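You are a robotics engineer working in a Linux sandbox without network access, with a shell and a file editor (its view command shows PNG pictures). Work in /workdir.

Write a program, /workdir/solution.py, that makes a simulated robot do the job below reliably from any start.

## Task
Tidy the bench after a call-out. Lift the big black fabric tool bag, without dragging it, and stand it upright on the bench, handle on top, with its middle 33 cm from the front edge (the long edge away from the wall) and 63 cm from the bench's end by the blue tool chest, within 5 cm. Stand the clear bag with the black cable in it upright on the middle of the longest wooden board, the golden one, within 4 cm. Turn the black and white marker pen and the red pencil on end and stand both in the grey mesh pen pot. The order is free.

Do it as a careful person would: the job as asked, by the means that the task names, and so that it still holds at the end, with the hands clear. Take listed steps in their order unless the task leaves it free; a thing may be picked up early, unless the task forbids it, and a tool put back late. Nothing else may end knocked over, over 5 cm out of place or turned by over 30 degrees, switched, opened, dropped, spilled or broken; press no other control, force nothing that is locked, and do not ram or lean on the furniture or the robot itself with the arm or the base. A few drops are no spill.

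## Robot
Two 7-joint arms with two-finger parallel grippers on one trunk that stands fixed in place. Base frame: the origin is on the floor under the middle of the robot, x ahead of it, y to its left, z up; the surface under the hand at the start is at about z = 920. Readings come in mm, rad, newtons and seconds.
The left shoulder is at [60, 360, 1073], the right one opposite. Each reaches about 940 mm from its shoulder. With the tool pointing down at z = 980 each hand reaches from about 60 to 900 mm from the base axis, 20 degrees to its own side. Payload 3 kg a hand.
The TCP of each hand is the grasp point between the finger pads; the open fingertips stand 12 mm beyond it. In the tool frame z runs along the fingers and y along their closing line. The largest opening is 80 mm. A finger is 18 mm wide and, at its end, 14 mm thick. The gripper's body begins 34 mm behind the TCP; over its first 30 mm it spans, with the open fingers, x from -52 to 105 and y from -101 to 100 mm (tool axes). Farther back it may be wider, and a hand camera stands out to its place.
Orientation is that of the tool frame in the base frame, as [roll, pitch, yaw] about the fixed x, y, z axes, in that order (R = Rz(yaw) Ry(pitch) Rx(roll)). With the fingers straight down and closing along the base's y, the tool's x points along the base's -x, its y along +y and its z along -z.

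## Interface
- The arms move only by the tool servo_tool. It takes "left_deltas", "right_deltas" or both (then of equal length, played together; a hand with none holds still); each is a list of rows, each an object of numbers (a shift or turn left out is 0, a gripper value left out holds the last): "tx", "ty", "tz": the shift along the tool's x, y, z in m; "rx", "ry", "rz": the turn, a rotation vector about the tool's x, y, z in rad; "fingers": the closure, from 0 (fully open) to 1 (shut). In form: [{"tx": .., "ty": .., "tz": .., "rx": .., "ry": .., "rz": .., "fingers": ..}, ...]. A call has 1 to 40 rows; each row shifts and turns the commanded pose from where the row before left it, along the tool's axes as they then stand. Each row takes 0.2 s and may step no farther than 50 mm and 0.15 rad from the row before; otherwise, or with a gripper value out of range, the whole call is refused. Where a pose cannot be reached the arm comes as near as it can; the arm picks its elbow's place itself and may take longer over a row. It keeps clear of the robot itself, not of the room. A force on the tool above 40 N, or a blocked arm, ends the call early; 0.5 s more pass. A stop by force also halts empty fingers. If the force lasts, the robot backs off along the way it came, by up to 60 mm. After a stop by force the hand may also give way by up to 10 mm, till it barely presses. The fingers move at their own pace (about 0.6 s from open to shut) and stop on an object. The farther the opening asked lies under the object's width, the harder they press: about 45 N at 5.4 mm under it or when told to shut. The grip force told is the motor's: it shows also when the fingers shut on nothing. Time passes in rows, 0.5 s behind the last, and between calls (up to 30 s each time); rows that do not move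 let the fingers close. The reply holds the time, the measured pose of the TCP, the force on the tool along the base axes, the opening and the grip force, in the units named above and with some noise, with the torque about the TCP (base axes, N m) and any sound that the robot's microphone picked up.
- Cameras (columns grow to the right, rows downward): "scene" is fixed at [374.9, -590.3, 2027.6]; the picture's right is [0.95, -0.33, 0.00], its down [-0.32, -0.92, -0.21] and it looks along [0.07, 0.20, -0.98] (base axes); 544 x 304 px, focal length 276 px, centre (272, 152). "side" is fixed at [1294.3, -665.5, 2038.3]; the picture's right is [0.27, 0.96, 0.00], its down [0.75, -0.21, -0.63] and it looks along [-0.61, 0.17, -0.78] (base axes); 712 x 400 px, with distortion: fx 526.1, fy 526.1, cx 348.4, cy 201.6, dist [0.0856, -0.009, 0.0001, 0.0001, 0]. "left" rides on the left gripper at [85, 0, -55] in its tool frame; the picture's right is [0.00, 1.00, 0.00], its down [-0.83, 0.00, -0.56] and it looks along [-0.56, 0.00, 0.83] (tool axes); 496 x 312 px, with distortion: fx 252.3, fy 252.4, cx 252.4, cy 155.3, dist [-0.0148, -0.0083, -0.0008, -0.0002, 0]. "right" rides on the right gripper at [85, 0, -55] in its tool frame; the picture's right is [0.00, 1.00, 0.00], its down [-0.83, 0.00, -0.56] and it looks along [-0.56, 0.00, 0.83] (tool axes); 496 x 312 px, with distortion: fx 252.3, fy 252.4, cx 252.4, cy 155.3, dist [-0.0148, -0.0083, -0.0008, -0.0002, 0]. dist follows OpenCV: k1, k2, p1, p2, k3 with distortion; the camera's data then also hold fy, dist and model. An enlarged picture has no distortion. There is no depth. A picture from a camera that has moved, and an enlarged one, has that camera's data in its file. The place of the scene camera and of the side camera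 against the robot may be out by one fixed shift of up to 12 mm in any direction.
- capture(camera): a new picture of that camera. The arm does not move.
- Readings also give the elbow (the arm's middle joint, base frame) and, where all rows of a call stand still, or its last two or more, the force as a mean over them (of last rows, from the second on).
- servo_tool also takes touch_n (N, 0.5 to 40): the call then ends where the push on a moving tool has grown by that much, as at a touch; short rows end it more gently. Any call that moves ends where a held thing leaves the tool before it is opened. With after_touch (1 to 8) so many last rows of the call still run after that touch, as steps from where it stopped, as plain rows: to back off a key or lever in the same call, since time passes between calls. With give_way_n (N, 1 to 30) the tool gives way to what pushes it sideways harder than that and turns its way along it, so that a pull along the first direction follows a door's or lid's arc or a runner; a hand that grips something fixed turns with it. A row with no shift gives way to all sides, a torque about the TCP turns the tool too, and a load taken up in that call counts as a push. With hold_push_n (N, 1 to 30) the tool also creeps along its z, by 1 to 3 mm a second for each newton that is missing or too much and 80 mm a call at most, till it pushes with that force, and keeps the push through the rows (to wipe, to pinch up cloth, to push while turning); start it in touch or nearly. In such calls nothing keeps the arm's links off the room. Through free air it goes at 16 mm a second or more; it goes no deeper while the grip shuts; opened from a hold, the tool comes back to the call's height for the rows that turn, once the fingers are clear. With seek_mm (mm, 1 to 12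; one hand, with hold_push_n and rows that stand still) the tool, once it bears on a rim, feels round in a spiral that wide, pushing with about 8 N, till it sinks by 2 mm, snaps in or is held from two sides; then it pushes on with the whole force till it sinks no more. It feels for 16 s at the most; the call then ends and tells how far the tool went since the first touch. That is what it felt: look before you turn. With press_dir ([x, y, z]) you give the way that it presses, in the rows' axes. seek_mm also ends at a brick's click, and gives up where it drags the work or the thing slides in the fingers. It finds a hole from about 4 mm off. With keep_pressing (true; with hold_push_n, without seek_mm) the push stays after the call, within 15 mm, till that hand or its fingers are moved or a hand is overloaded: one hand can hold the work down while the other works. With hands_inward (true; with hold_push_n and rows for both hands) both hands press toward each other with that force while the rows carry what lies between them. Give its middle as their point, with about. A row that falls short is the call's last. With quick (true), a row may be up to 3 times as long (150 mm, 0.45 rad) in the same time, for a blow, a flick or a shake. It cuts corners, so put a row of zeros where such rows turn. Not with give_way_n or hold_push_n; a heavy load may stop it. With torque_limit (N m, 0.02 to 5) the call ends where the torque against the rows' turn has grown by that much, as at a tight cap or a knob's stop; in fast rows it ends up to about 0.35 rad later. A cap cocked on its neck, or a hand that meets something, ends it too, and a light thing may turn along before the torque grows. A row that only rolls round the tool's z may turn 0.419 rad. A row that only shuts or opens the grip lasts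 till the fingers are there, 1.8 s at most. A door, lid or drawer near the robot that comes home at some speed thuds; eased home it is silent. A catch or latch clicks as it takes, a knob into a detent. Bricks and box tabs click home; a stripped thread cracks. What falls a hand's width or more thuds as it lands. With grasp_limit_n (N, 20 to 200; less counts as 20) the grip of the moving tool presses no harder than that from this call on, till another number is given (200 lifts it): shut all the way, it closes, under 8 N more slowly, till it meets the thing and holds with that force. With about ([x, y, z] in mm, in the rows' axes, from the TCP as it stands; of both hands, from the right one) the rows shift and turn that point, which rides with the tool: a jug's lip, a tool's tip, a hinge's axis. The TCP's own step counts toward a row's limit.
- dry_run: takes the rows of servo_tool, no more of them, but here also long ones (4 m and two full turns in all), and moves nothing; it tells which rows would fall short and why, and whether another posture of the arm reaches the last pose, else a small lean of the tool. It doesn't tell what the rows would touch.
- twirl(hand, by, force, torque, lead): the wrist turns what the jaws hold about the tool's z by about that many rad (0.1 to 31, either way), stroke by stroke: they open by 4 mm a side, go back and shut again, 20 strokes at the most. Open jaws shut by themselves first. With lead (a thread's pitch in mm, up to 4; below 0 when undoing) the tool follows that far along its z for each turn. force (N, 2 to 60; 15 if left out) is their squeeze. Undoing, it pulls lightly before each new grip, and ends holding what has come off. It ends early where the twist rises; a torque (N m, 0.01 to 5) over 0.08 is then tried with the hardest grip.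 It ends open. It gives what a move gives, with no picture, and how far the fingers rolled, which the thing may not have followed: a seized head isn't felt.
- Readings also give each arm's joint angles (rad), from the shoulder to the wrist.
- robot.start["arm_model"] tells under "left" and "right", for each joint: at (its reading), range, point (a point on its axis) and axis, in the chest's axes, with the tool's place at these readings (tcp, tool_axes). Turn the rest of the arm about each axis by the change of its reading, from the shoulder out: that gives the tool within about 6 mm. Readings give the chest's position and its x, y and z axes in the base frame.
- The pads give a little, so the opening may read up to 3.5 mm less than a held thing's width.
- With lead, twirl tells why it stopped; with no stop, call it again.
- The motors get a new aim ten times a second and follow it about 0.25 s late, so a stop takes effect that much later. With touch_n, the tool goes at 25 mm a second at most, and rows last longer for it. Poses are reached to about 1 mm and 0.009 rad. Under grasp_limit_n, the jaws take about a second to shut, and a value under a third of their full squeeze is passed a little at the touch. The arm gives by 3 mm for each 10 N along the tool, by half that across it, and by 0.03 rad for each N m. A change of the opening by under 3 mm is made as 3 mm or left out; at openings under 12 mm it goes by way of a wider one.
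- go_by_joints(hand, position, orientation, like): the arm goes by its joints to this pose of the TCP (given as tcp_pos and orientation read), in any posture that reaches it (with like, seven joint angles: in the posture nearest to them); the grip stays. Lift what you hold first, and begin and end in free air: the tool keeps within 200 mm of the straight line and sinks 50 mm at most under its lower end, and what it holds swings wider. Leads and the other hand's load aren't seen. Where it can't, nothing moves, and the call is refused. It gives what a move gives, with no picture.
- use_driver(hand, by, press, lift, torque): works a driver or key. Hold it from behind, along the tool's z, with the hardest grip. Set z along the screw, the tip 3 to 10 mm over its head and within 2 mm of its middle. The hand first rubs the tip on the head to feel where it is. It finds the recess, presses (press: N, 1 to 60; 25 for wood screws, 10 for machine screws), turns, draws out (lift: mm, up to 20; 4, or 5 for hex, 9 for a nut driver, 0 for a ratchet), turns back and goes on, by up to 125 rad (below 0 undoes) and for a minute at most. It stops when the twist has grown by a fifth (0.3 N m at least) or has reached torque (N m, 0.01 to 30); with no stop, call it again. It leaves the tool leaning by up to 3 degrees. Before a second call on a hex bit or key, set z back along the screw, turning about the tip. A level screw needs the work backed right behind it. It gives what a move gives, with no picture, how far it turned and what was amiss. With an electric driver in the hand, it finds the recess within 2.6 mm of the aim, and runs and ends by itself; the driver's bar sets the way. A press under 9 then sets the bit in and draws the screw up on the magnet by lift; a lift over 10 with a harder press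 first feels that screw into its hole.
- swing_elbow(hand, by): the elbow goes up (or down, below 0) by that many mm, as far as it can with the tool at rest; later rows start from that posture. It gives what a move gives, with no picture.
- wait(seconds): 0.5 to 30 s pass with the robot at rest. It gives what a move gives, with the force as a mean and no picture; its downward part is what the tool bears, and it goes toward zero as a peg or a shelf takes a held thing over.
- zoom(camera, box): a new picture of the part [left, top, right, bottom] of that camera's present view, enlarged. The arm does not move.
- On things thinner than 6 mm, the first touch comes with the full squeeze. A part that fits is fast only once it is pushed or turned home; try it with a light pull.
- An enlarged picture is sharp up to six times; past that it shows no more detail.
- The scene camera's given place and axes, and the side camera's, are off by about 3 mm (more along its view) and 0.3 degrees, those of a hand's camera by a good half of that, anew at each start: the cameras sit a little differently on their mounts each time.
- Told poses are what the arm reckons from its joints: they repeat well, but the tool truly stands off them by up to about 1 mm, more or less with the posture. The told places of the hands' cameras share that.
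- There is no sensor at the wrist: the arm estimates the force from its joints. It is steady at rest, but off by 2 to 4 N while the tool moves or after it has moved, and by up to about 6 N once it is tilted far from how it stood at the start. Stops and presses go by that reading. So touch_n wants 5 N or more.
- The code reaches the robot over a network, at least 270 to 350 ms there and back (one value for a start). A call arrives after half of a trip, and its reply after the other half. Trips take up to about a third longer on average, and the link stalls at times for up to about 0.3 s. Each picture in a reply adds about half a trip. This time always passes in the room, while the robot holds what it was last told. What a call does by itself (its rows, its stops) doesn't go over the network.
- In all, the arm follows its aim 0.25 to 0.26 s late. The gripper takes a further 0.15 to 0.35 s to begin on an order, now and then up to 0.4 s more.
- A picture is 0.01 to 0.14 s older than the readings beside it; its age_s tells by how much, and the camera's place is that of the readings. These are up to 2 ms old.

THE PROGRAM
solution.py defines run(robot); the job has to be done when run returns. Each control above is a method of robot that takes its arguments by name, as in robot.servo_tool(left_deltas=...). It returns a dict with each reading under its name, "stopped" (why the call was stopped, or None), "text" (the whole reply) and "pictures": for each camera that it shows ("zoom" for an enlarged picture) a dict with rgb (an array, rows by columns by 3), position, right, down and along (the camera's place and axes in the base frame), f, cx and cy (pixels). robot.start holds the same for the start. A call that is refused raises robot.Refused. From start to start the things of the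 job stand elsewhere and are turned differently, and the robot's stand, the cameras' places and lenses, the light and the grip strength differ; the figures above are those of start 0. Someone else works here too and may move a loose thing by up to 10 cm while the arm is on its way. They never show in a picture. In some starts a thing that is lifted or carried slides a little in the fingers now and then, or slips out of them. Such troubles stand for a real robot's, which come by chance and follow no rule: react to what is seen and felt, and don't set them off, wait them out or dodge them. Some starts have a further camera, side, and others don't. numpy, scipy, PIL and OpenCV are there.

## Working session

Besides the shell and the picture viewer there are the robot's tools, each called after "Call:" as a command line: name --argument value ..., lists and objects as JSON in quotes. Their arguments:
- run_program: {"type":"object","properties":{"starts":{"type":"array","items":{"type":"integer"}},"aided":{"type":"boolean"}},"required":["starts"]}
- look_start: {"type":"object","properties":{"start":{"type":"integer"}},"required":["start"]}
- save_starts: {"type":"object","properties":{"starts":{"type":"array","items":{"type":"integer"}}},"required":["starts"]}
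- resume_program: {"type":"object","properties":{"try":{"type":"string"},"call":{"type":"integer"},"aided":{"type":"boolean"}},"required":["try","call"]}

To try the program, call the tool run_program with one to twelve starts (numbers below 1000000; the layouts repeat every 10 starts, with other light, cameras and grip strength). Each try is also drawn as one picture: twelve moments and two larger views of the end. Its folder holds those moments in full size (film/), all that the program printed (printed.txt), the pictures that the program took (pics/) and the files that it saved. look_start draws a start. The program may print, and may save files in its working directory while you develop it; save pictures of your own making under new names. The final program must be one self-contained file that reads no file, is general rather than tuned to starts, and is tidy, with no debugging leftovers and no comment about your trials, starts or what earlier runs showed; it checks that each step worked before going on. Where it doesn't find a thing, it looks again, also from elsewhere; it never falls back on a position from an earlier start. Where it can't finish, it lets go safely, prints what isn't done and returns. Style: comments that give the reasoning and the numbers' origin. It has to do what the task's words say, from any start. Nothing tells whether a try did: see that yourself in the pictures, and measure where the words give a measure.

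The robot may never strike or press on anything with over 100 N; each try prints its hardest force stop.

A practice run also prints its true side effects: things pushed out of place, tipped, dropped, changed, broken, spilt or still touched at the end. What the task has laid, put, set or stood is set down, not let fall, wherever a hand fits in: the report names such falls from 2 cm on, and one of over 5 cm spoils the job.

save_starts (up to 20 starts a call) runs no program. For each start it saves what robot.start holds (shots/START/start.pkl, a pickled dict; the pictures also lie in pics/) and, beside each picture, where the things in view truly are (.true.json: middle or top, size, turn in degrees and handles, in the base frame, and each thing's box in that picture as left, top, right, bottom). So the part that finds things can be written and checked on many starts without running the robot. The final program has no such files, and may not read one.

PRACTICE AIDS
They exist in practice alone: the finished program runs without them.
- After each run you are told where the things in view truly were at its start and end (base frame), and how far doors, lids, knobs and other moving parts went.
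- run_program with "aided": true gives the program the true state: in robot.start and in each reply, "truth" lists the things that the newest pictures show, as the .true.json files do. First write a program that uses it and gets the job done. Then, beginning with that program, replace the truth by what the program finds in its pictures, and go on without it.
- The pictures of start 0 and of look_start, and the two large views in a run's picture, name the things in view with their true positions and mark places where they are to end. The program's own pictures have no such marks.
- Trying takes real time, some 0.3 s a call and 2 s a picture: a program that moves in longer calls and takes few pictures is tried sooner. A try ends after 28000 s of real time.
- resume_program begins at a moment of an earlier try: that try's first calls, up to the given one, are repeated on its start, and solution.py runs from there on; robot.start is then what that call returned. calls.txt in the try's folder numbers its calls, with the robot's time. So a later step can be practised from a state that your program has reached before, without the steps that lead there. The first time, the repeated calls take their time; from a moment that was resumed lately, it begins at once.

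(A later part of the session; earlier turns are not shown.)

```bash
cd /workdir; cat > summ.py <<'E'
import pickle,json,sys,glob
import numpy as np
for s in range(int(sys.argv[1]),int(sys.argv[2])):
    d=pickle.load(open(f'shots/{s}/start.pkl','rb'))
    t=json.load(open(f'shots/{s}/pics/000_scene.true.json'))
    print('==',s,'cams',list(d['pictures']),'L',d['left_tcp_pos'],d['left_orientation'],'R',d['right_tcp_pos'],d['right_orientation'],'chest',d['chest position'])
    for c in ('scene','side'):
        if c in d['pictures']:
            p=d['pictures'][c]; print('   ',c,p['position'],p['along'],p['f'],p['rgb'].shape, p.get('dist'))
    p=d['pictures']['right']; print('   right',p['f'],p['rgb'].shape,p.get('dist'))
    for th in t['things']:
        print('     ',th['name'],th.get('centre',th.get('top')),th.get('size'),th.get('yaw'),th.get('tilt'),th.get('foot_top_z'))
E
python3 summ.py 0 20
```

```text
== 0 cams ['scene', 'right', 'left', 'side'] L [410.5, -16.3, 1309.0] [-3.141, 0.0, -3.141] R [357.3, -433.5, 1270.5] [-3.142, 0.0, -3.141] chest [-0.1, 0.1, 1073.0]
    scene [ 374.9 -590.3 2027.6] [ 0.0679  0.1977 -0.9779] 276.4 (304, 544, 3) None
    side [1294.3 -665.5 2038.3] [-0.6058  0.172  -0.7768] 526.1 (400, 712, 3) [ 0.0856 -0.009   0.0001  0.0001  0.    ]
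   right 252.3 (312, 496, 3) [-0.0148 -0.0083 -0.0008 -0.0002  0.    ]
      packed tool bag [466.0, -315.0, 1042.0] [270.0, 257.0, 245.0] -93.0 0 [920.0, 1165.0]
      bench wing top [670.0, -170.0, 920.0] [1200.0, 900.0] -90.0 None None
      bagged cable [534.0, -598.0, 1020.0] [104.0, 84.0, 200.0] -64.0 0 [920.0, 1120.0]
      oak sign board [740.0, -480.0, 929.0] [300.0, 140.0, 18.0] -90.0 0 [920.0, 938.0]
      marker pen [249.0, -724.0, 929.0] [135.0, 20.0, 18.0] 84.0 0 [920.0, 938.0]
      pen pot [493.0, -765.0, 969.0] [80.0, 80.0, 98.0] -49.0 0 [920.0, 1018.0]
      pencil [267.0, -497.0, 924.0] [172.0, 8.0, 8.0] -64.0 0 [920.0, 928.0]
      sponge [525.0, 65.0, 936.0] None None None None
      bench brush [635.0, 90.0, 959.0] [284.0, 36.0, 78.0] -88.0 0 [920.0, 998.0]
      rubber stamp [500.0, 175.0, 959.0] [62.0, 30.0, 78.0] -78.0 0 [920.0, 998.0]
== 1 cams ['scene', 'right', 'left', 'side'] L [356.1, 389.1, 1275.8] [3.142, 0.0, 3.14] R [483.9, -31.7, 1325.7] [3.141, 0.0, 3.141] chest [0.0, 0.2, 1073.0]
    scene [ 355.4  202.9 2037.1] [ 0.1338 -0.0782 -0.9879] 345.4 (304, 544, 3) None
    side [ 550.4  736.6 1842.9] [-0.1208 -0.5791 -0.8063] 451.1 (400, 712, 3) [ 0.0856 -0.009   0.0001  0.0001  0.    ]
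   right 252.3 (312, 496, 3) [-0.0148 -0.0083 -0.0008 -0.0002  0.    ]
      packed tool bag [496.0, 348.0, 1042.0] [270.0, 257.0, 245.0] -93.0 0 [920.0, 1165.0]
      bench wing top [720.0, 480.0, 920.0] [1200.0, 900.0] -90.0 None None
      bagged cable [621.0, 71.0, 1020.0] [104.0, 84.0, 200.0] -178.0 0 [920.0, 1120.0]
      oak sign board [790.0, 170.0, 929.0] [300.0, 140.0, 18.0] -90.0 0 [920.0, 938.0]
      marker pen [405.0, -65.0, 929.0] [135.0, 20.0, 18.0] -10.0 0 [920.0, 938.0]
      pen pot [443.0, 98.0, 969.0] [80.0, 80.0, 98.0] -4.0 0 [920.0, 1018.0]
      pencil [301.0, 418.0, 924.0] [172.0, 8.0, 8.0] 72.0 0 [920.0, 928.0]
== 2 cams ['scene', 'right', 'left', 'side'] L [309.8, 459.6, 1270.6] [3.14, 0.0, 3.14] R [410.4, 3.6, 1336.7] [3.142, 0.0, 3.141] chest [0.1, 0.1, 1073.1]
    scene [ 378.1  436.6 2048.1] [ 0.1042 -0.0862 -0.9908] 286.3 (304, 544, 3) None
    side [ -26.5  964.3 1603. ] [ 0.5738 -0.6482 -0.5007] 510.9 (400, 712, 3) [ 0.0856 -0.009   0.0001  0.0001  0.    ]
   right 252.3 (312, 496, 3) [-0.0148 -0.0083 -0.0008 -0.0002  0.    ]
      packed tool bag [489.0, 489.0, 1042.0] [270.0, 257.0, 245.0] -45.0 0 [920.0, 1165.0]
      bench wing top [523.0, 778.0, 920.0] [1200.0, 900.0] -45.0 None None
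      bagged cable [615.0, 311.0, 1020.0] [104.0, 84.0, 200.0] -82.0 0 [920.0, 1120.0]
      oak sign board [792.0, 608.0, 929.0] [300.0, 140.0, 18.0] -45.0 0 [920.0, 938.0]
      marker pen [526.0, 173.0, 929.0] [135.0, 20.0, 18.0] -61.0 0 [920.0, 938.0]
      pen pot [694.0, 157.0, 969.0] [80.0, 80.0, 98.0] 106.0 0 [920.0, 1018.0]
      pencil [395.0, 294.0, 924.0] [172.0, 8.0, 8.0] -82.0 0 [920.0, 928.0]
== 3 cams ['scene', 'right', 'left', 'side'] L [371.3, 449.7, 1333.4] [-3.141, 0.0, 3.14] R [485.6, 11.8, 1293.1] [3.142, 0.0, 3.14] chest [0.1, -0.1, 1073.0]
    scene [ 661.5  611.7 2050. ] [-0.0557 -0.2968 -0.9533] 295.8 (304, 544, 3) None
    side [1023.  -189.4 1787. ] [-0.4511  0.5101 -0.7324] 412.6 (400, 712, 3) [ 0.0856 -0.009   0.0001  0.0001  0.    ]
   right 252.3 (312, 496, 3) [-0.0148 -0.0083 -0.0008 -0.0002  0.    ]
      packed tool bag [633.0, 507.0, 1042.0] [270.0, 257.0, 245.0] 179.0 0 [920.0, 1165.0]
      bench wing top [820.0, 680.0, 920.0] [1200.0, 900.0] -90.0 None None
      bagged cable [700.0, 294.0, 1020.0] [104.0, 84.0, 200.0] 179.0 0 [920.0, 1120.0]
      oak sign board [890.0, 370.0, 929.0] [300.0, 140.0, 18.0] -90.0 0 [920.0, 938.0]
      marker pen [379.0, 126.0, 929.0] [135.0, 20.0, 18.0] -143.0 0 [920.0, 938.0]
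      pen pot [503.0, 193.0, 969.0] [80.0, 80.0, 98.0] -90.0 0 [920.0, 1018.0]
      pencil [365.0, 440.0, 924.0] [172.0, 8.0, 8.0] 67.0 0 [920.0, 928.0]
== 4 cams ['scene', 'right', 'left', 'side'] L [496.5, 362.7, 1250.6] [3.14, 0.0, 3.14] R [483.2, -43.3, 1299.0] [3.142, 0.0, -3.142] chest [-0.1, -0.2, 1073.1]
    scene [ 606.6  371.1 2049.9] [-0.0728 -0.2134 -0.9742] 299.0 (304, 544, 3) None
    side [1037.3  765.3 1668.1] [-0.4664 -0.6576 -0.5916] 488.6 (400, 712, 3) [ 0.0856 -0.009   0.0001  0.0001  0.    ]
   right 252.3 (312, 496, 3) [-0.0148 -0.0083 -0.0008 -0.0002  0.    ]
      packed tool bag [626.0, 311.0, 1042.0] [270.0, 257.0, 245.0] -86.0 0 [920.0, 1165.0]
      bench wing top [820.0, 480.0, 920.0] [1200.0, 900.0] -90.0 None None
      bagged cable [549.0, -110.0, 1020.0] [104.0, 84.0, 200.0] -3.0 0 [920.0, 1120.0]
      oak sign board [806.0, 55.0, 929.0] [300.0, 140.0, 18.0] -6.0 0 [920.0, 938.0]
      marker pen [386.0, -67.0, 929.0] [135.0, 20.0, 18.0] -78.0 0 [920.0, 938.0]
      pen pot [456.0, 67.0, 969.0] [80.0, 80.0, 98.0] -107.0 0 [920.0, 1018.0]
      pencil [390.0, 238.0, 924.0] [172.0, 8.0, 8.0] -124.0 0 [920.0, 928.0]
== 5 cams ['scene', 'right', 'left', 'side'] L [567.5, 305.3, 1321.6] [-3.141, 0.0, -3.141] R [502.2, -216.9, 1287.4] [3.141, 0.0, -3.141] chest [0.1, 0.1, 1073.0]
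    scene [ 539.7   36.1 2065.1] [-0.0867 -0.0244 -0.9959] 284.0 (304, 544, 3) None
    side [1313.4  -13.5 1605.1] [-0.7831 -0.0037 -0.6219] 417.1 (400, 712, 3) [ 0.0856 -0.009   0.0001  0.0001  0.    ]
   right 252.3 (312, 496, 3) [-0.0148 -0.0083 -0.0008 -0.0002  0.    ]
      packed tool bag [541.0, 50.0, 1042.0] [270.0, 257.0, 245.0] -90.0 0 [920.0, 1165.0]
      bench wing top [770.0, 230.0, 920.0] [1200.0, 900.0] -90.0 None None
      bagged cable [631.0, -308.0, 1020.0] [104.0, 84.0, 200.0] 2.0 0 [920.0, 1120.0]
      oak sign board [840.0, -80.0, 929.0] [300.0, 140.0, 18.0] -90.0 0 [920.0, 938.0]
      marker pen [358.0, -84.0, 929.0] [135.0, 20.0, 18.0] 67.0 0 [920.0, 938.0]
      pen pot [526.0, -169.0, 969.0] [80.0, 80.0, 98.0] 142.0 0 [920.0, 1018.0]
      pencil [371.0, 242.0, 924.0] [172.0, 8.0, 8.0] 179.0 0 [920.0, 928.0]
      bench brush [735.0, 490.0, 959.0] [284.0, 36.0, 78.0] -88.0 0 [920.0, 998.0]
      sponge [625.0, 465.0, 936.0] None None None None
== 6 cams ['scene', 'right', 'left', 'side'] L [547.4, 270.5, 1306.2] [3.142, 0.0, 3.14] R [505.9, -154.5, 1318.7] [3.142, 0.0, -3.141] chest [-0.1, 0.1, 1072.9]
    scene [ 770.1   62.6 2064.1] [-0.2686  0.065  -0.9611] 267.2 (304, 544, 3) None
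    side [  615.7 -1019.6  1883.8] [-0.1518  0.7904 -0.5935] 526.1 (400, 712, 3) [ 0.0856 -0.009   0.0001  0.0001  0.    ]
   right 252.3 (312, 496, 3) [-0.0148 -0.0083 -0.0008 -0.0002  0.    ]
      packed tool bag [502.0, 156.0, 1042.0] [270.0, 257.0, 245.0] -94.0 0 [920.0, 1165.0]
      bench wing top [720.0, 380.0, 920.0] [1200.0, 900.0] -90.0 None None
      bagged cable [597.0, -109.0, 1020.0] [104.0, 84.0, 200.0] -104.0 0 [920.0, 1120.0]
      oak sign board [834.0, 100.0, 929.0] [300.0, 140.0, 18.0] -84.0 0 [920.0, 938.0]
      marker pen [283.0, -219.0, 929.0] [135.0, 20.0, 18.0] -22.0 0 [920.0, 938.0]
      pen pot [358.0, -103.0, 969.0] [80.0, 80.0, 98.0] 146.0 0 [920.0, 1018.0]
      pencil [307.0, 189.0, 924.0] [172.0, 8.0, 8.0] 70.0 0 [920.0, 928.0]
      spare collet [710.0, -180.0, 929.0] [15.0, 15.0, 18.0] -90.0 0 [920.0, 938.0]
== 7 cams ['scene', 'right', 'left', 'side'] L [409.3, -31.3, 1308.8] [3.141, 0.0, 3.142] R [362.2, -508.4, 1308.2] [3.141, -0.002, -3.142] chest [-0.0, 0.1, 1073.1]
    scene [ 516.    17.9 2016.1] [-0.0726 -0.2705 -0.96  ] 343.8 (304, 544, 3) None
    side [  726.3 -1035.9  1597.6] [-0.3372  0.7331 -0.5907] 405.1 (400, 712, 3) [ 0.0856 -0.009   0.0001  0.0001  0.    ]
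   right 252.3 (312, 496, 3) [-0.0148 -0.0083 -0.0008 -0.0002  0.    ]
      packed tool bag [513.0, -290.0, 1042.0] [270.0, 257.0, 245.0] -86.0 0 [920.0, 1165.0]
      bench wing top [670.0, -70.0, 920.0] [1200.0, 900.0] -90.0 None None
      bagged cable [570.0, -584.0, 1020.0] [104.0, 84.0, 200.0] -161.0 0 [920.0, 1120.0]
      oak sign board [740.0, -380.0, 929.0] [300.0, 140.0, 18.0] -90.0 0 [920.0, 938.0]
      marker pen [234.0, -655.0, 929.0] [135.0, 20.0, 18.0] 7.0 0 [920.0, 938.0]
      pen pot [224.0, -559.0, 969.0] [80.0, 80.0, 98.0] 155.0 0 [920.0, 1018.0]
      pencil [308.0, -414.0, 924.0] [172.0, 8.0, 8.0] -121.0 0 [920.0, 928.0]
      sponge [525.0, 165.0, 936.0] None None None None
      bench brush [635.0, 190.0, 959.0] [284.0, 36.0, 78.0] -88.0 0 [920.0, 998.0]
== 8 cams ['scene', 'right', 'left', 'side'] L [467.2, 248.8, 1242.2] [-3.142, 0.0, -3.142] R [475.3, -96.6, 1327.9] [-3.142, 0.0, 3.142] chest [-0.0, -0.1, 1073.1]
    scene [ 845.2  -78.1 2034.7] [-0.1881  0.0645 -0.98  ] 360.7 (304, 544, 3) None
    side [ 980.9  576.1 1752.9] [-0.4708 -0.5478 -0.6916] 498.9 (400, 712, 3) [ 0.0856 -0.009   0.0001  0.0001  0.    ]
   right 252.3 (312, 496, 3) [-0.0148 -0.0083 -0.0008 -0.0002  0.    ]
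      packed tool bag [647.0, 162.0, 1042.0] [270.0, 257.0, 245.0] -94.0 0 [920.0, 1165.0]
      bench wing top [820.0, 280.0, 920.0] [1200.0, 900.0] -90.0 None None
      bagged cable [595.0, -314.0, 1020.0] [104.0, 84.0, 200.0] -129.0 0 [920.0, 1120.0]
      oak sign board [890.0, -30.0, 929.0] [300.0, 140.0, 18.0] -90.0 0 [920.0, 938.0]
      marker pen [406.0, -163.0, 929.0] [135.0, 20.0, 18.0] 166.0 0 [920.0, 938.0]
      pen pot [583.0, -57.0, 969.0] [80.0, 80.0, 98.0] 43.0 0 [920.0, 1018.0]
      pencil [390.0, 307.0, 924.0] [172.0, 8.0, 8.0] -129.0 0 [920.0, 928.0]
== 9 cams ['scene', 'right', 'left', 'side'] L [532.3, 211.3, 1287.8] [3.142, -0.002, 3.141] R [460.6, -274.0, 1274.0] [-3.141, 0.0, 3.141] chest [-0.1, 0.1, 1073.1]
    scene [ 739.7  123.7 2022.6] [-0.3089 -0.2298 -0.9229] 335.1 (304, 544, 3) None
    side [1407.  -327.4 1948. ] [-0.6702  0.238  -0.7029] 503.7 (400, 712, 3) [ 0.0856 -0.009   0.0001  0.0001  0.    ]
   right 252.3 (312, 496, 3) [-0.0148 -0.0083 -0.0008 -0.0002  0.    ]
      packed tool bag [508.0, 127.0, 1042.0] [270.0, 257.0, 245.0] 87.0 0 [920.0, 1165.0]
      bench wing top [720.0, 280.0, 920.0] [1200.0, 900.0] -90.0 None None
      bagged cable [607.0, -282.0, 1020.0] [104.0, 84.0, 200.0] 119.0 0 [920.0, 1120.0]
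      oak sign board [778.0, -40.0, 929.0] [300.0, 140.0, 18.0] -101.0 0 [920.0, 938.0]
      marker pen [275.0, -254.0, 929.0] [135.0, 20.0, 18.0] 134.0 0 [920.0, 938.0]
      pen pot [414.0, -148.0, 969.0] [80.0, 80.0, 98.0] 116.0 0 [920.0, 1018.0]
      pencil [276.0, -6.0, 924.0] [172.0, 8.0, 8.0] -58.0 0 [920.0, 928.0]
      spare collet [710.0, -280.0, 929.0] [15.0, 15.0, 18.0] -90.0 0 [920.0, 938.0]
      maple plaque [790.0, 280.0, 929.0] [220.0, 140.0, 18.0] -90.0 0 [920.0, 938.0]
== 10 cams ['scene', 'right', 'left', 'side'] L [481.2, -59.6, 1282.9] [3.14, 0.0, 3.14] R [438.8, -484.0, 1248.9] [-3.142, 0.0, 3.142] chest [0.1, -0.0, 1073.0]
    scene [ 408.5 -621.2 2022.6] [ 0.0376  0.2396 -0.9702] 267.2 (304, 544, 3) None
    side [1301.5 -659.9 2033. ] [-0.616   0.1655 -0.7702] 526.1 (400, 712, 3) [ 0.0856 -0.009   0.0001  0.0001  0.    ]
   right 252.3 (312, 496, 3) [-0.0148 -0.0083 -0.0008 -0.0002  0.    ]
      packed tool bag [466.0, -315.0, 1042.0] [270.0, 257.0, 245.0] -93.0 0 [920.0, 1165.0]
      bench wing top [670.0, -170.0, 920.0] [1200.0, 900.0] -90.0 None None
      bagged cable [534.0, -598.0, 1020.0] [104.0, 84.0, 200.0] -64.0 0 [920.0, 1120.0]
      oak sign board [740.0, -480.0, 929.0] [300.0, 140.0, 18.0] -90.0 0 [920.0, 938.0]
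      marker pen [249.0, -724.0, 929.0] [135.0, 20.0, 18.0] 84.0 0 [920.0, 938.0]
      pen pot [493.0, -765.0, 969.0] [80.0, 80.0, 98.0] -50.0 0 [920.0, 1018.0]
      pencil [267.0, -497.0, 924.0] [172.0, 8.0, 8.0] -64.0 0 [920.0, 928.0]
      bench brush [635.0, 90.0, 959.0] [284.0, 36.0, 78.0] -88.0 0 [920.0, 998.0]
      sponge [525.0, 65.0, 936.0] None None None None
      rubber stamp [500.0, 175.0, 959.0] [62.0, 30.0, 78.0] -78.0 0 [920.0, 998.0]
== 11 cams ['scene', 'right', 'left', 'side'] L [500.7, 465.6, 1261.7] [3.141, 0.002, 3.14] R [483.2, 45.3, 1263.7] [3.14, -0.002, -3.142] chest [-0.1, 0.1, 1073.1]
    scene [ 877.   183.7 2323.9] [-0.2796  0.0065 -0.9601] 417.6 (304, 544, 3) None
    side [ 812.1  854.5 1624.3] [-0.3458 -0.7381 -0.5793] 499.3 (400, 712, 3) [ 0.0856 -0.009   0.0001  0.0001  0.    ]
   right 252.3 (312, 496, 3) [-0.0148 -0.0083 -0.0008 -0.0002  0.    ]
      packed tool bag [497.0, 347.0, 1042.0] [270.0, 257.0, 245.0] -93.0 0 [920.0, 1165.0]
      bench wing top [720.0, 480.0, 920.0] [1200.0, 900.0] -90.0 None None
      bagged cable [621.0, 71.0, 1020.0] [104.0, 84.0, 200.0] -178.0 0 [920.0, 1120.0]
      oak sign board [790.0, 170.0, 929.0] [300.0, 140.0, 18.0] -90.0 0 [920.0, 938.0]
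      marker pen [405.0, -65.0, 929.0] [135.0, 20.0, 18.0] -10.0 0 [920.0, 938.0]
      pen pot [443.0, 98.0, 969.0] [80.0, 80.0, 98.0] -4.0 0 [920.0, 1018.0]
      pencil [301.0, 418.0, 924.0] [172.0, 8.0, 8.0] 72.0 0 [920.0, 928.0]
      sponge [575.0, 715.0, 936.0] None None None None
      bench brush [685.0, 740.0, 959.0] [284.0, 36.0, 78.0] -88.0 0 [920.0, 998.0]
      spare collet [710.0, -80.0, 929.0] [15.0, 15.0, 18.0] -90.0 0 [920.0, 938.0]
      maple plaque [790.0, 480.0, 929.0] [220.0, 140.0, 18.0] -90.0 0 [920.0, 938.0]
== 12 cams ['scene', 'right', 'left', 'side'] L [360.6, 498.2, 1264.1] [3.14, 0.0, 3.142] R [483.2, 44.7, 1255.9] [-3.142, 0.0, -3.141] chest [-0.0, 0.0, 1073.0]
    scene [ 823.7  626.8 1982.7] [-0.2763 -0.2228 -0.9349] 283.2 (304, 544, 3) None
    side [ 940.9 -371.9 2072.3] [-0.3168  0.5865 -0.7454] 526.1 (400, 712, 3) [ 0.0856 -0.009   0.0001  0.0001  0.    ]
   right 252.3 (312, 496, 3) [-0.0148 -0.0083 -0.0008 -0.0002  0.    ]
      packed tool bag [489.0, 489.0, 1042.0] [270.0, 257.0, 245.0] -45.0 0 [920.0, 1165.0]
      bench wing top [523.0, 778.0, 920.0] [1200.0, 900.0] -45.0 None None
      bagged cable [615.0, 311.0, 1020.0] [104.0, 84.0, 200.0] -82.0 0 [920.0, 1120.0]
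      oak sign board [792.0, 608.0, 929.0] [300.0, 140.0, 18.0] -45.0 0 [920.0, 938.0]
      marker pen [526.0, 173.0, 929.0] [135.0, 20.0, 18.0] -61.0 0 [920.0, 938.0]
      pen pot [694.0, 157.0, 969.0] [80.0, 80.0, 98.0] 106.0 0 [920.0, 1018.0]
      pencil [395.0, 294.0, 924.0] [172.0, 8.0, 8.0] -82.0 0 [920.0, 928.0]
== 13 cams ['scene', 'right', 'left', 'side'] L [359.0, 481.7, 1299.1] [3.14, -0.004, 3.136] R [480.4, 69.5, 1283.0] [3.142, 0.0, 3.14] chest [0.0, -0.0, 1072.9]
    scene [ 745.6  443.6 2070.9] [-0.2505 -0.0417 -0.9672] 275.5 (304, 544, 3) None
    side [ 586.2 1033.2 1797. ] [-0.0361 -0.6954 -0.7177] 450.7 (400, 712, 3) [ 0.0856 -0.009   0.0001  0.0001  0.    ]
   right 252.3 (312, 496, 3) [-0.0148 -0.0083 -0.0008 -0.0002  0.    ]
      packed tool bag [633.0, 506.0, 1042.0] [270.0, 257.0, 245.0] 179.0 0 [920.0, 1165.0]
      bench wing top [820.0, 680.0, 920.0] [1200.0, 900.0] -90.0 None None
      bagged cable [700.0, 294.0, 1020.0] [104.0, 84.0, 200.0] 179.0 0 [920.0, 1120.0]
      oak sign board [890.0, 370.0, 929.0] [300.0, 140.0, 18.0] -90.0 0 [920.0, 938.0]
      marker pen [379.0, 126.0, 929.0] [135.0, 20.0, 18.0] -143.0 0 [920.0, 938.0]
      pen pot [503.0, 193.0, 969.0] [80.0, 80.0, 98.0] -90.0 0 [920.0, 1018.0]
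      pencil [365.0, 440.0, 924.0] [172.0, 8.0, 8.0] 67.0 0 [920.0, 928.0]
== 14 cams ['scene', 'right', 'left', 'side'] L [445.5, 426.0, 1266.8] [3.142, 0.002, -3.14] R [507.9, -111.0, 1297.5] [3.141, -0.002, 3.141] chest [0.1, 0.0, 1073.0]
    scene [ 852.    85.4 2022.6] [-0.2606  0.0961 -0.9606] 281.2 (304, 544, 3) None
    side [1113.9  718.9 2154.2] [-0.4117 -0.46   -0.7867] 526.1 (400, 712, 3) [ 0.0856 -0.009   0.0001  0.0001  0.    ]
   right 252.3 (312, 496, 3) [-0.0148 -0.0083 -0.0008 -0.0002  0.    ]
      packed tool bag [626.0, 311.0, 1042.0] [270.0, 257.0, 245.0] -86.0 0 [920.0, 1165.0]
      bench wing top [820.0, 480.0, 920.0] [1200.0, 900.0] -90.0 None None
      bagged cable [549.0, -110.0, 1020.0] [104.0, 84.0, 200.0] -3.0 0 [920.0, 1120.0]
      oak sign board [806.0, 55.0, 929.0] [300.0, 140.0, 18.0] -6.0 0 [920.0, 938.0]
      marker pen [386.0, -67.0, 929.0] [135.0, 20.0, 18.0] -78.0 0 [920.0, 938.0]
      pen pot [456.0, 67.0, 969.0] [80.0, 80.0, 98.0] -107.0 0 [920.0, 1018.0]
      pencil [390.0, 238.0, 924.0] [172.0, 8.0, 8.0] -124.0 0 [920.0, 928.0]
== 15 cams ['scene', 'right', 'left', 'side'] L [506.9, 293.7, 1313.8] [-3.138, 0.002, -3.138] R [469.4, -121.9, 1317.0] [3.141, 0.0, -3.14] chest [-0.1, -0.0, 1073.0]
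    scene [ 485.2 -125.4 2059.8] [ 0.0149  0.123  -0.9923] 354.5 (304, 544, 3) None
    side [1568.9 -154.5 1840.5] [-0.7683  0.0915 -0.6336] 526.1 (400, 712, 3) [ 0.0856 -0.009   0.0001  0.0001  0.    ]
   right 252.3 (312, 496, 3) [-0.0148 -0.0083 -0.0008 -0.0002  0.    ]
      packed tool bag [541.0, 50.0, 1042.0] [270.0, 257.0, 245.0] -90.0 0 [920.0, 1165.0]
      bench wing top [770.0, 230.0, 920.0] [1200.0, 900.0] -90.0 None None
      bagged cable [631.0, -308.0, 1020.0] [104.0, 84.0, 200.0] 2.0 0 [920.0, 1120.0]
      oak sign board [840.0, -80.0, 929.0] [300.0, 140.0, 18.0] -90.0 0 [920.0, 938.0]
      marker pen [358.0, -84.0, 929.0] [135.0, 20.0, 18.0] 67.0 0 [920.0, 938.0]
      pen pot [526.0, -169.0, 969.0] [80.0, 80.0, 98.0] 142.0 0 [920.0, 1018.0]
      pencil [371.0, 242.0, 924.0] [172.0, 8.0, 8.0] 179.0 0 [920.0, 928.0]
      sponge [625.0, 465.0, 936.0] None None None None
      bench brush [735.0, 490.0, 959.0] [284.0, 36.0, 78.0] -88.0 0 [920.0, 998.0]
== 16 cams ['scene', 'right', 'left', 'side'] L [579.0, 287.5, 1320.1] [-3.141, 0.002, -3.141] R [468.8, -123.9, 1291.9] [-3.142, 0.0, 3.142] chest [-0.1, 0.0, 1073.2]
    scene [ 164.4  128.2 2055.3] [ 0.2101 -0.144  -0.967 ] 305.7 (304, 544, 3) None
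    side [ 808.1 -492.5 1863.2] [-0.3626  0.4921 -0.7915] 415.2 (400, 712, 3) [ 0.0856 -0.009   0.0001  0.0001  0.    ]
   right 252.3 (312, 496, 3) [-0.0148 -0.0083 -0.0008 -0.0002  0.    ]
      packed tool bag [502.0, 155.0, 1042.0] [270.0, 257.0, 245.0] -94.0 0 [920.0, 1165.0]
      bench wing top [720.0, 380.0, 920.0] [1200.0, 900.0] -90.0 None None
      bagged cable [597.0, -109.0, 1020.0] [104.0, 84.0, 200.0] -104.0 0 [920.0, 1120.0]
      oak sign board [834.0, 100.0, 929.0] [300.0, 140.0, 18.0] -85.0 0 [920.0, 938.0]
      marker pen [283.0, -219.0, 929.0] [135.0, 20.0, 18.0] -22.0 0 [920.0, 938.0]
      pen pot [358.0, -103.0, 969.0] [80.0, 80.0, 98.0] 146.0 0 [920.0, 1018.0]
      pencil [307.0, 189.0, 924.0] [172.0, 8.0, 8.0] 70.0 0 [920.0, 928.0]
      spare collet [710.0, -180.0, 929.0] [15.0, 15.0, 18.0] -90.0 0 [920.0, 938.0]
== 17 cams ['scene', 'right', 'left', 'side'] L [406.6, -57.8, 1312.1] [3.14, -0.002, 3.14] R [415.0, -458.7, 1312.5] [-3.142, 0.0, 3.142] chest [-0.1, 0.2, 1073.1]
    scene [ 401.8   40.6 2011.6] [-0.0219 -0.3071 -0.9514] 267.8 (304, 544, 3) None
    side [1037.9 -578.4 1779.8] [-0.5748  0.2074 -0.7915] 359.6 (400, 712, 3) [ 0.0856 -0.009   0.0001  0.0001  0.    ]
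   right 252.3 (312, 496, 3) [-0.0148 -0.0083 -0.0008 -0.0002  0.    ]
      packed tool bag [513.0, -290.0, 1042.0] [270.0, 257.0, 245.0] -86.0 0 [920.0, 1165.0]
      bench wing top [670.0, -70.0, 920.0] [1200.0, 900.0] -90.0 None None
      bagged cable [570.0, -584.0, 1020.0] [104.0, 84.0, 200.0] -161.0 0 [920.0, 1120.0]
      oak sign board [740.0, -380.0, 929.0] [300.0, 140.0, 18.0] -90.0 0 [920.0, 938.0]
      marker pen [234.0, -655.0, 929.0] [135.0, 20.0, 18.0] 7.0 0 [920.0, 938.0]
      pen pot [224.0, -559.0, 969.0] [80.0, 80.0, 98.0] 155.0 0 [920.0, 1018.0]
      pencil [308.0, -414.0, 924.0] [172.0, 8.0, 8.0] -121.0 0 [920.0, 928.0]
== 18 cams ['scene', 'right', 'left', 'side'] L [464.1, 309.7, 1326.1] [-3.142, 0.0, -3.141] R [467.3, -130.3, 1250.0] [-3.141, 0.0, -3.142] chest [0.0, 0.1, 1073.1]
    scene [ 787.5   23.5 2054.1] [-0.2276 -0.0416 -0.9729] 334.7 (304, 544, 3) None
    side [1062.8  498.  1758.6] [-0.5083 -0.5045 -0.6979] 488.8 (400, 712, 3) [ 0.0856 -0.009   0.0001  0.0001  0.    ]
   right 252.3 (312, 496, 3) [-0.0148 -0.0083 -0.0008 -0.0002  0.    ]
      packed tool bag [647.0, 163.0, 1042.0] [270.0, 257.0, 245.0] -94.0 0 [920.0, 1165.0]
      bench wing top [820.0, 280.0, 920.0] [1200.0, 900.0] -90.0 None None
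      bagged cable [595.0, -313.0, 1020.0] [104.0, 84.0, 200.0] -129.0 0 [920.0, 1120.0]
      oak sign board [890.0, -30.0, 929.0] [300.0, 140.0, 18.0] -90.0 0 [920.0, 938.0]
      marker pen [406.0, -163.0, 929.0] [135.0, 20.0, 18.0] 166.0 0 [920.0, 938.0]
      pen pot [583.0, -57.0, 969.0] [80.0, 80.0, 98.0] 43.0 0 [920.0, 1018.0]
      pencil [390.0, 307.0, 924.0] [172.0, 8.0, 8.0] -129.0 0 [920.0, 928.0]
== 19 cams ['scene', 'right', 'left', 'side'] L [549.5, 192.9, 1296.3] [-3.141, 0.0, -3.141] R [596.8, -349.7, 1267.2] [-3.142, 0.0, -3.141] chest [0.1, -0.2, 1072.9]
    scene [ 102.3  103.8 2003.6] [ 0.2965 -0.1775 -0.9384] 301.5 (304, 544, 3) None
    side [1142.9  -14.2 1775.5] [-0.6556 -0.0221 -0.7548] 360.7 (400, 712, 3) [ 0.0856 -0.009   0.0001  0.0001  0.    ]
   right 252.3 (312, 496, 3) [-0.0148 -0.0083 -0.0008 -0.0002  0.    ]
      packed tool bag [508.0, 128.0, 1042.0] [270.0, 257.0, 245.0] 87.0 0 [920.0, 1165.0]
      bench wing top [720.0, 280.0, 920.0] [1200.0, 900.0] -90.0 None None
      bagged cable [608.0, -282.0, 1020.0] [104.0, 84.0, 200.0] 119.0 0 [920.0, 1120.0]
      oak sign board [778.0, -40.0, 929.0] [300.0, 140.0, 18.0] -101.0 0 [920.0, 938.0]
      marker pen [275.0, -254.0, 929.0] [135.0, 20.0, 18.0] 134.0 0 [920.0, 938.0]
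      pen pot [414.0, -148.0, 969.0] [80.0, 80.0, 98.0] 116.0 0 [920.0, 1018.0]
      pencil [276.0, -6.0, 924.0] [172.0, 8.0, 8.0] -58.0 0 [920.0, 928.0]
      spare collet [710.0, -280.0, 929.0] [15.0, 15.0, 18.0] -90.0 0 [920.0, 938.0]
      straight router bit [790.0, -275.0, 955.0] [6.0, 6.0, 60.0] -90.0 0 [925.0, 985.0]
      v groove router bit [820.0, -275.0, 953.0] [13.0, 12.0, 56.0] -90.0 0 [925.0, 981.0]
      ball nose router bit [850.0, -275.0, 952.0] [9.0, 9.0, 55.0] -90.0 0 [925.0, 980.0]
      cutter block [820.0, -275.0, 934.0] [100.0, 40.0, 28.0] 0.0 0 [920.0, 948.0]
      maple plaque [790.0, 280.0, 929.0] [220.0, 140.0, 18.0] -90.0 0 [920.0, 938.0]
```

```bash
cd /workdir; mkdir -p v; cat > mont.py <<'E'
import pickle,sys
import numpy as np, cv2
def mont(s):
    d=pickle.load(open(f'shots/{s}/start.pkl','rb'))
    P=d['pictures']
    W=np.zeros((1200,1800,3),np.uint8)
    a=cv2.resize(P['scene']['rgb'],(900,503),interpolation=cv2.INTER_CUBIC); W[:503,:900]=a
    if 'side' in P:
        a=cv2.resize(P['side']['rgb'],(900,506),interpolation=cv2.INTER_CUBIC); W[:506,900:]=a
    a=cv2.resize(P['left']['rgb'],(900,566),interpolation=cv2.INTER_CUBIC); W[510:1076,900:]=a
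    a=cv2.resize(P['right']['rgb'],(900,566),interpolation=cv2.INTER_CUBIC); W[510:1076,:900]=a
    cv2.imwrite(f'v/m{s}.png',W[:1076,:,::-1])
for s in sys.argv[1:]: mont(int(s))
E
python3 mont.py $(seq 0 19)
```

```text
(no output)
```

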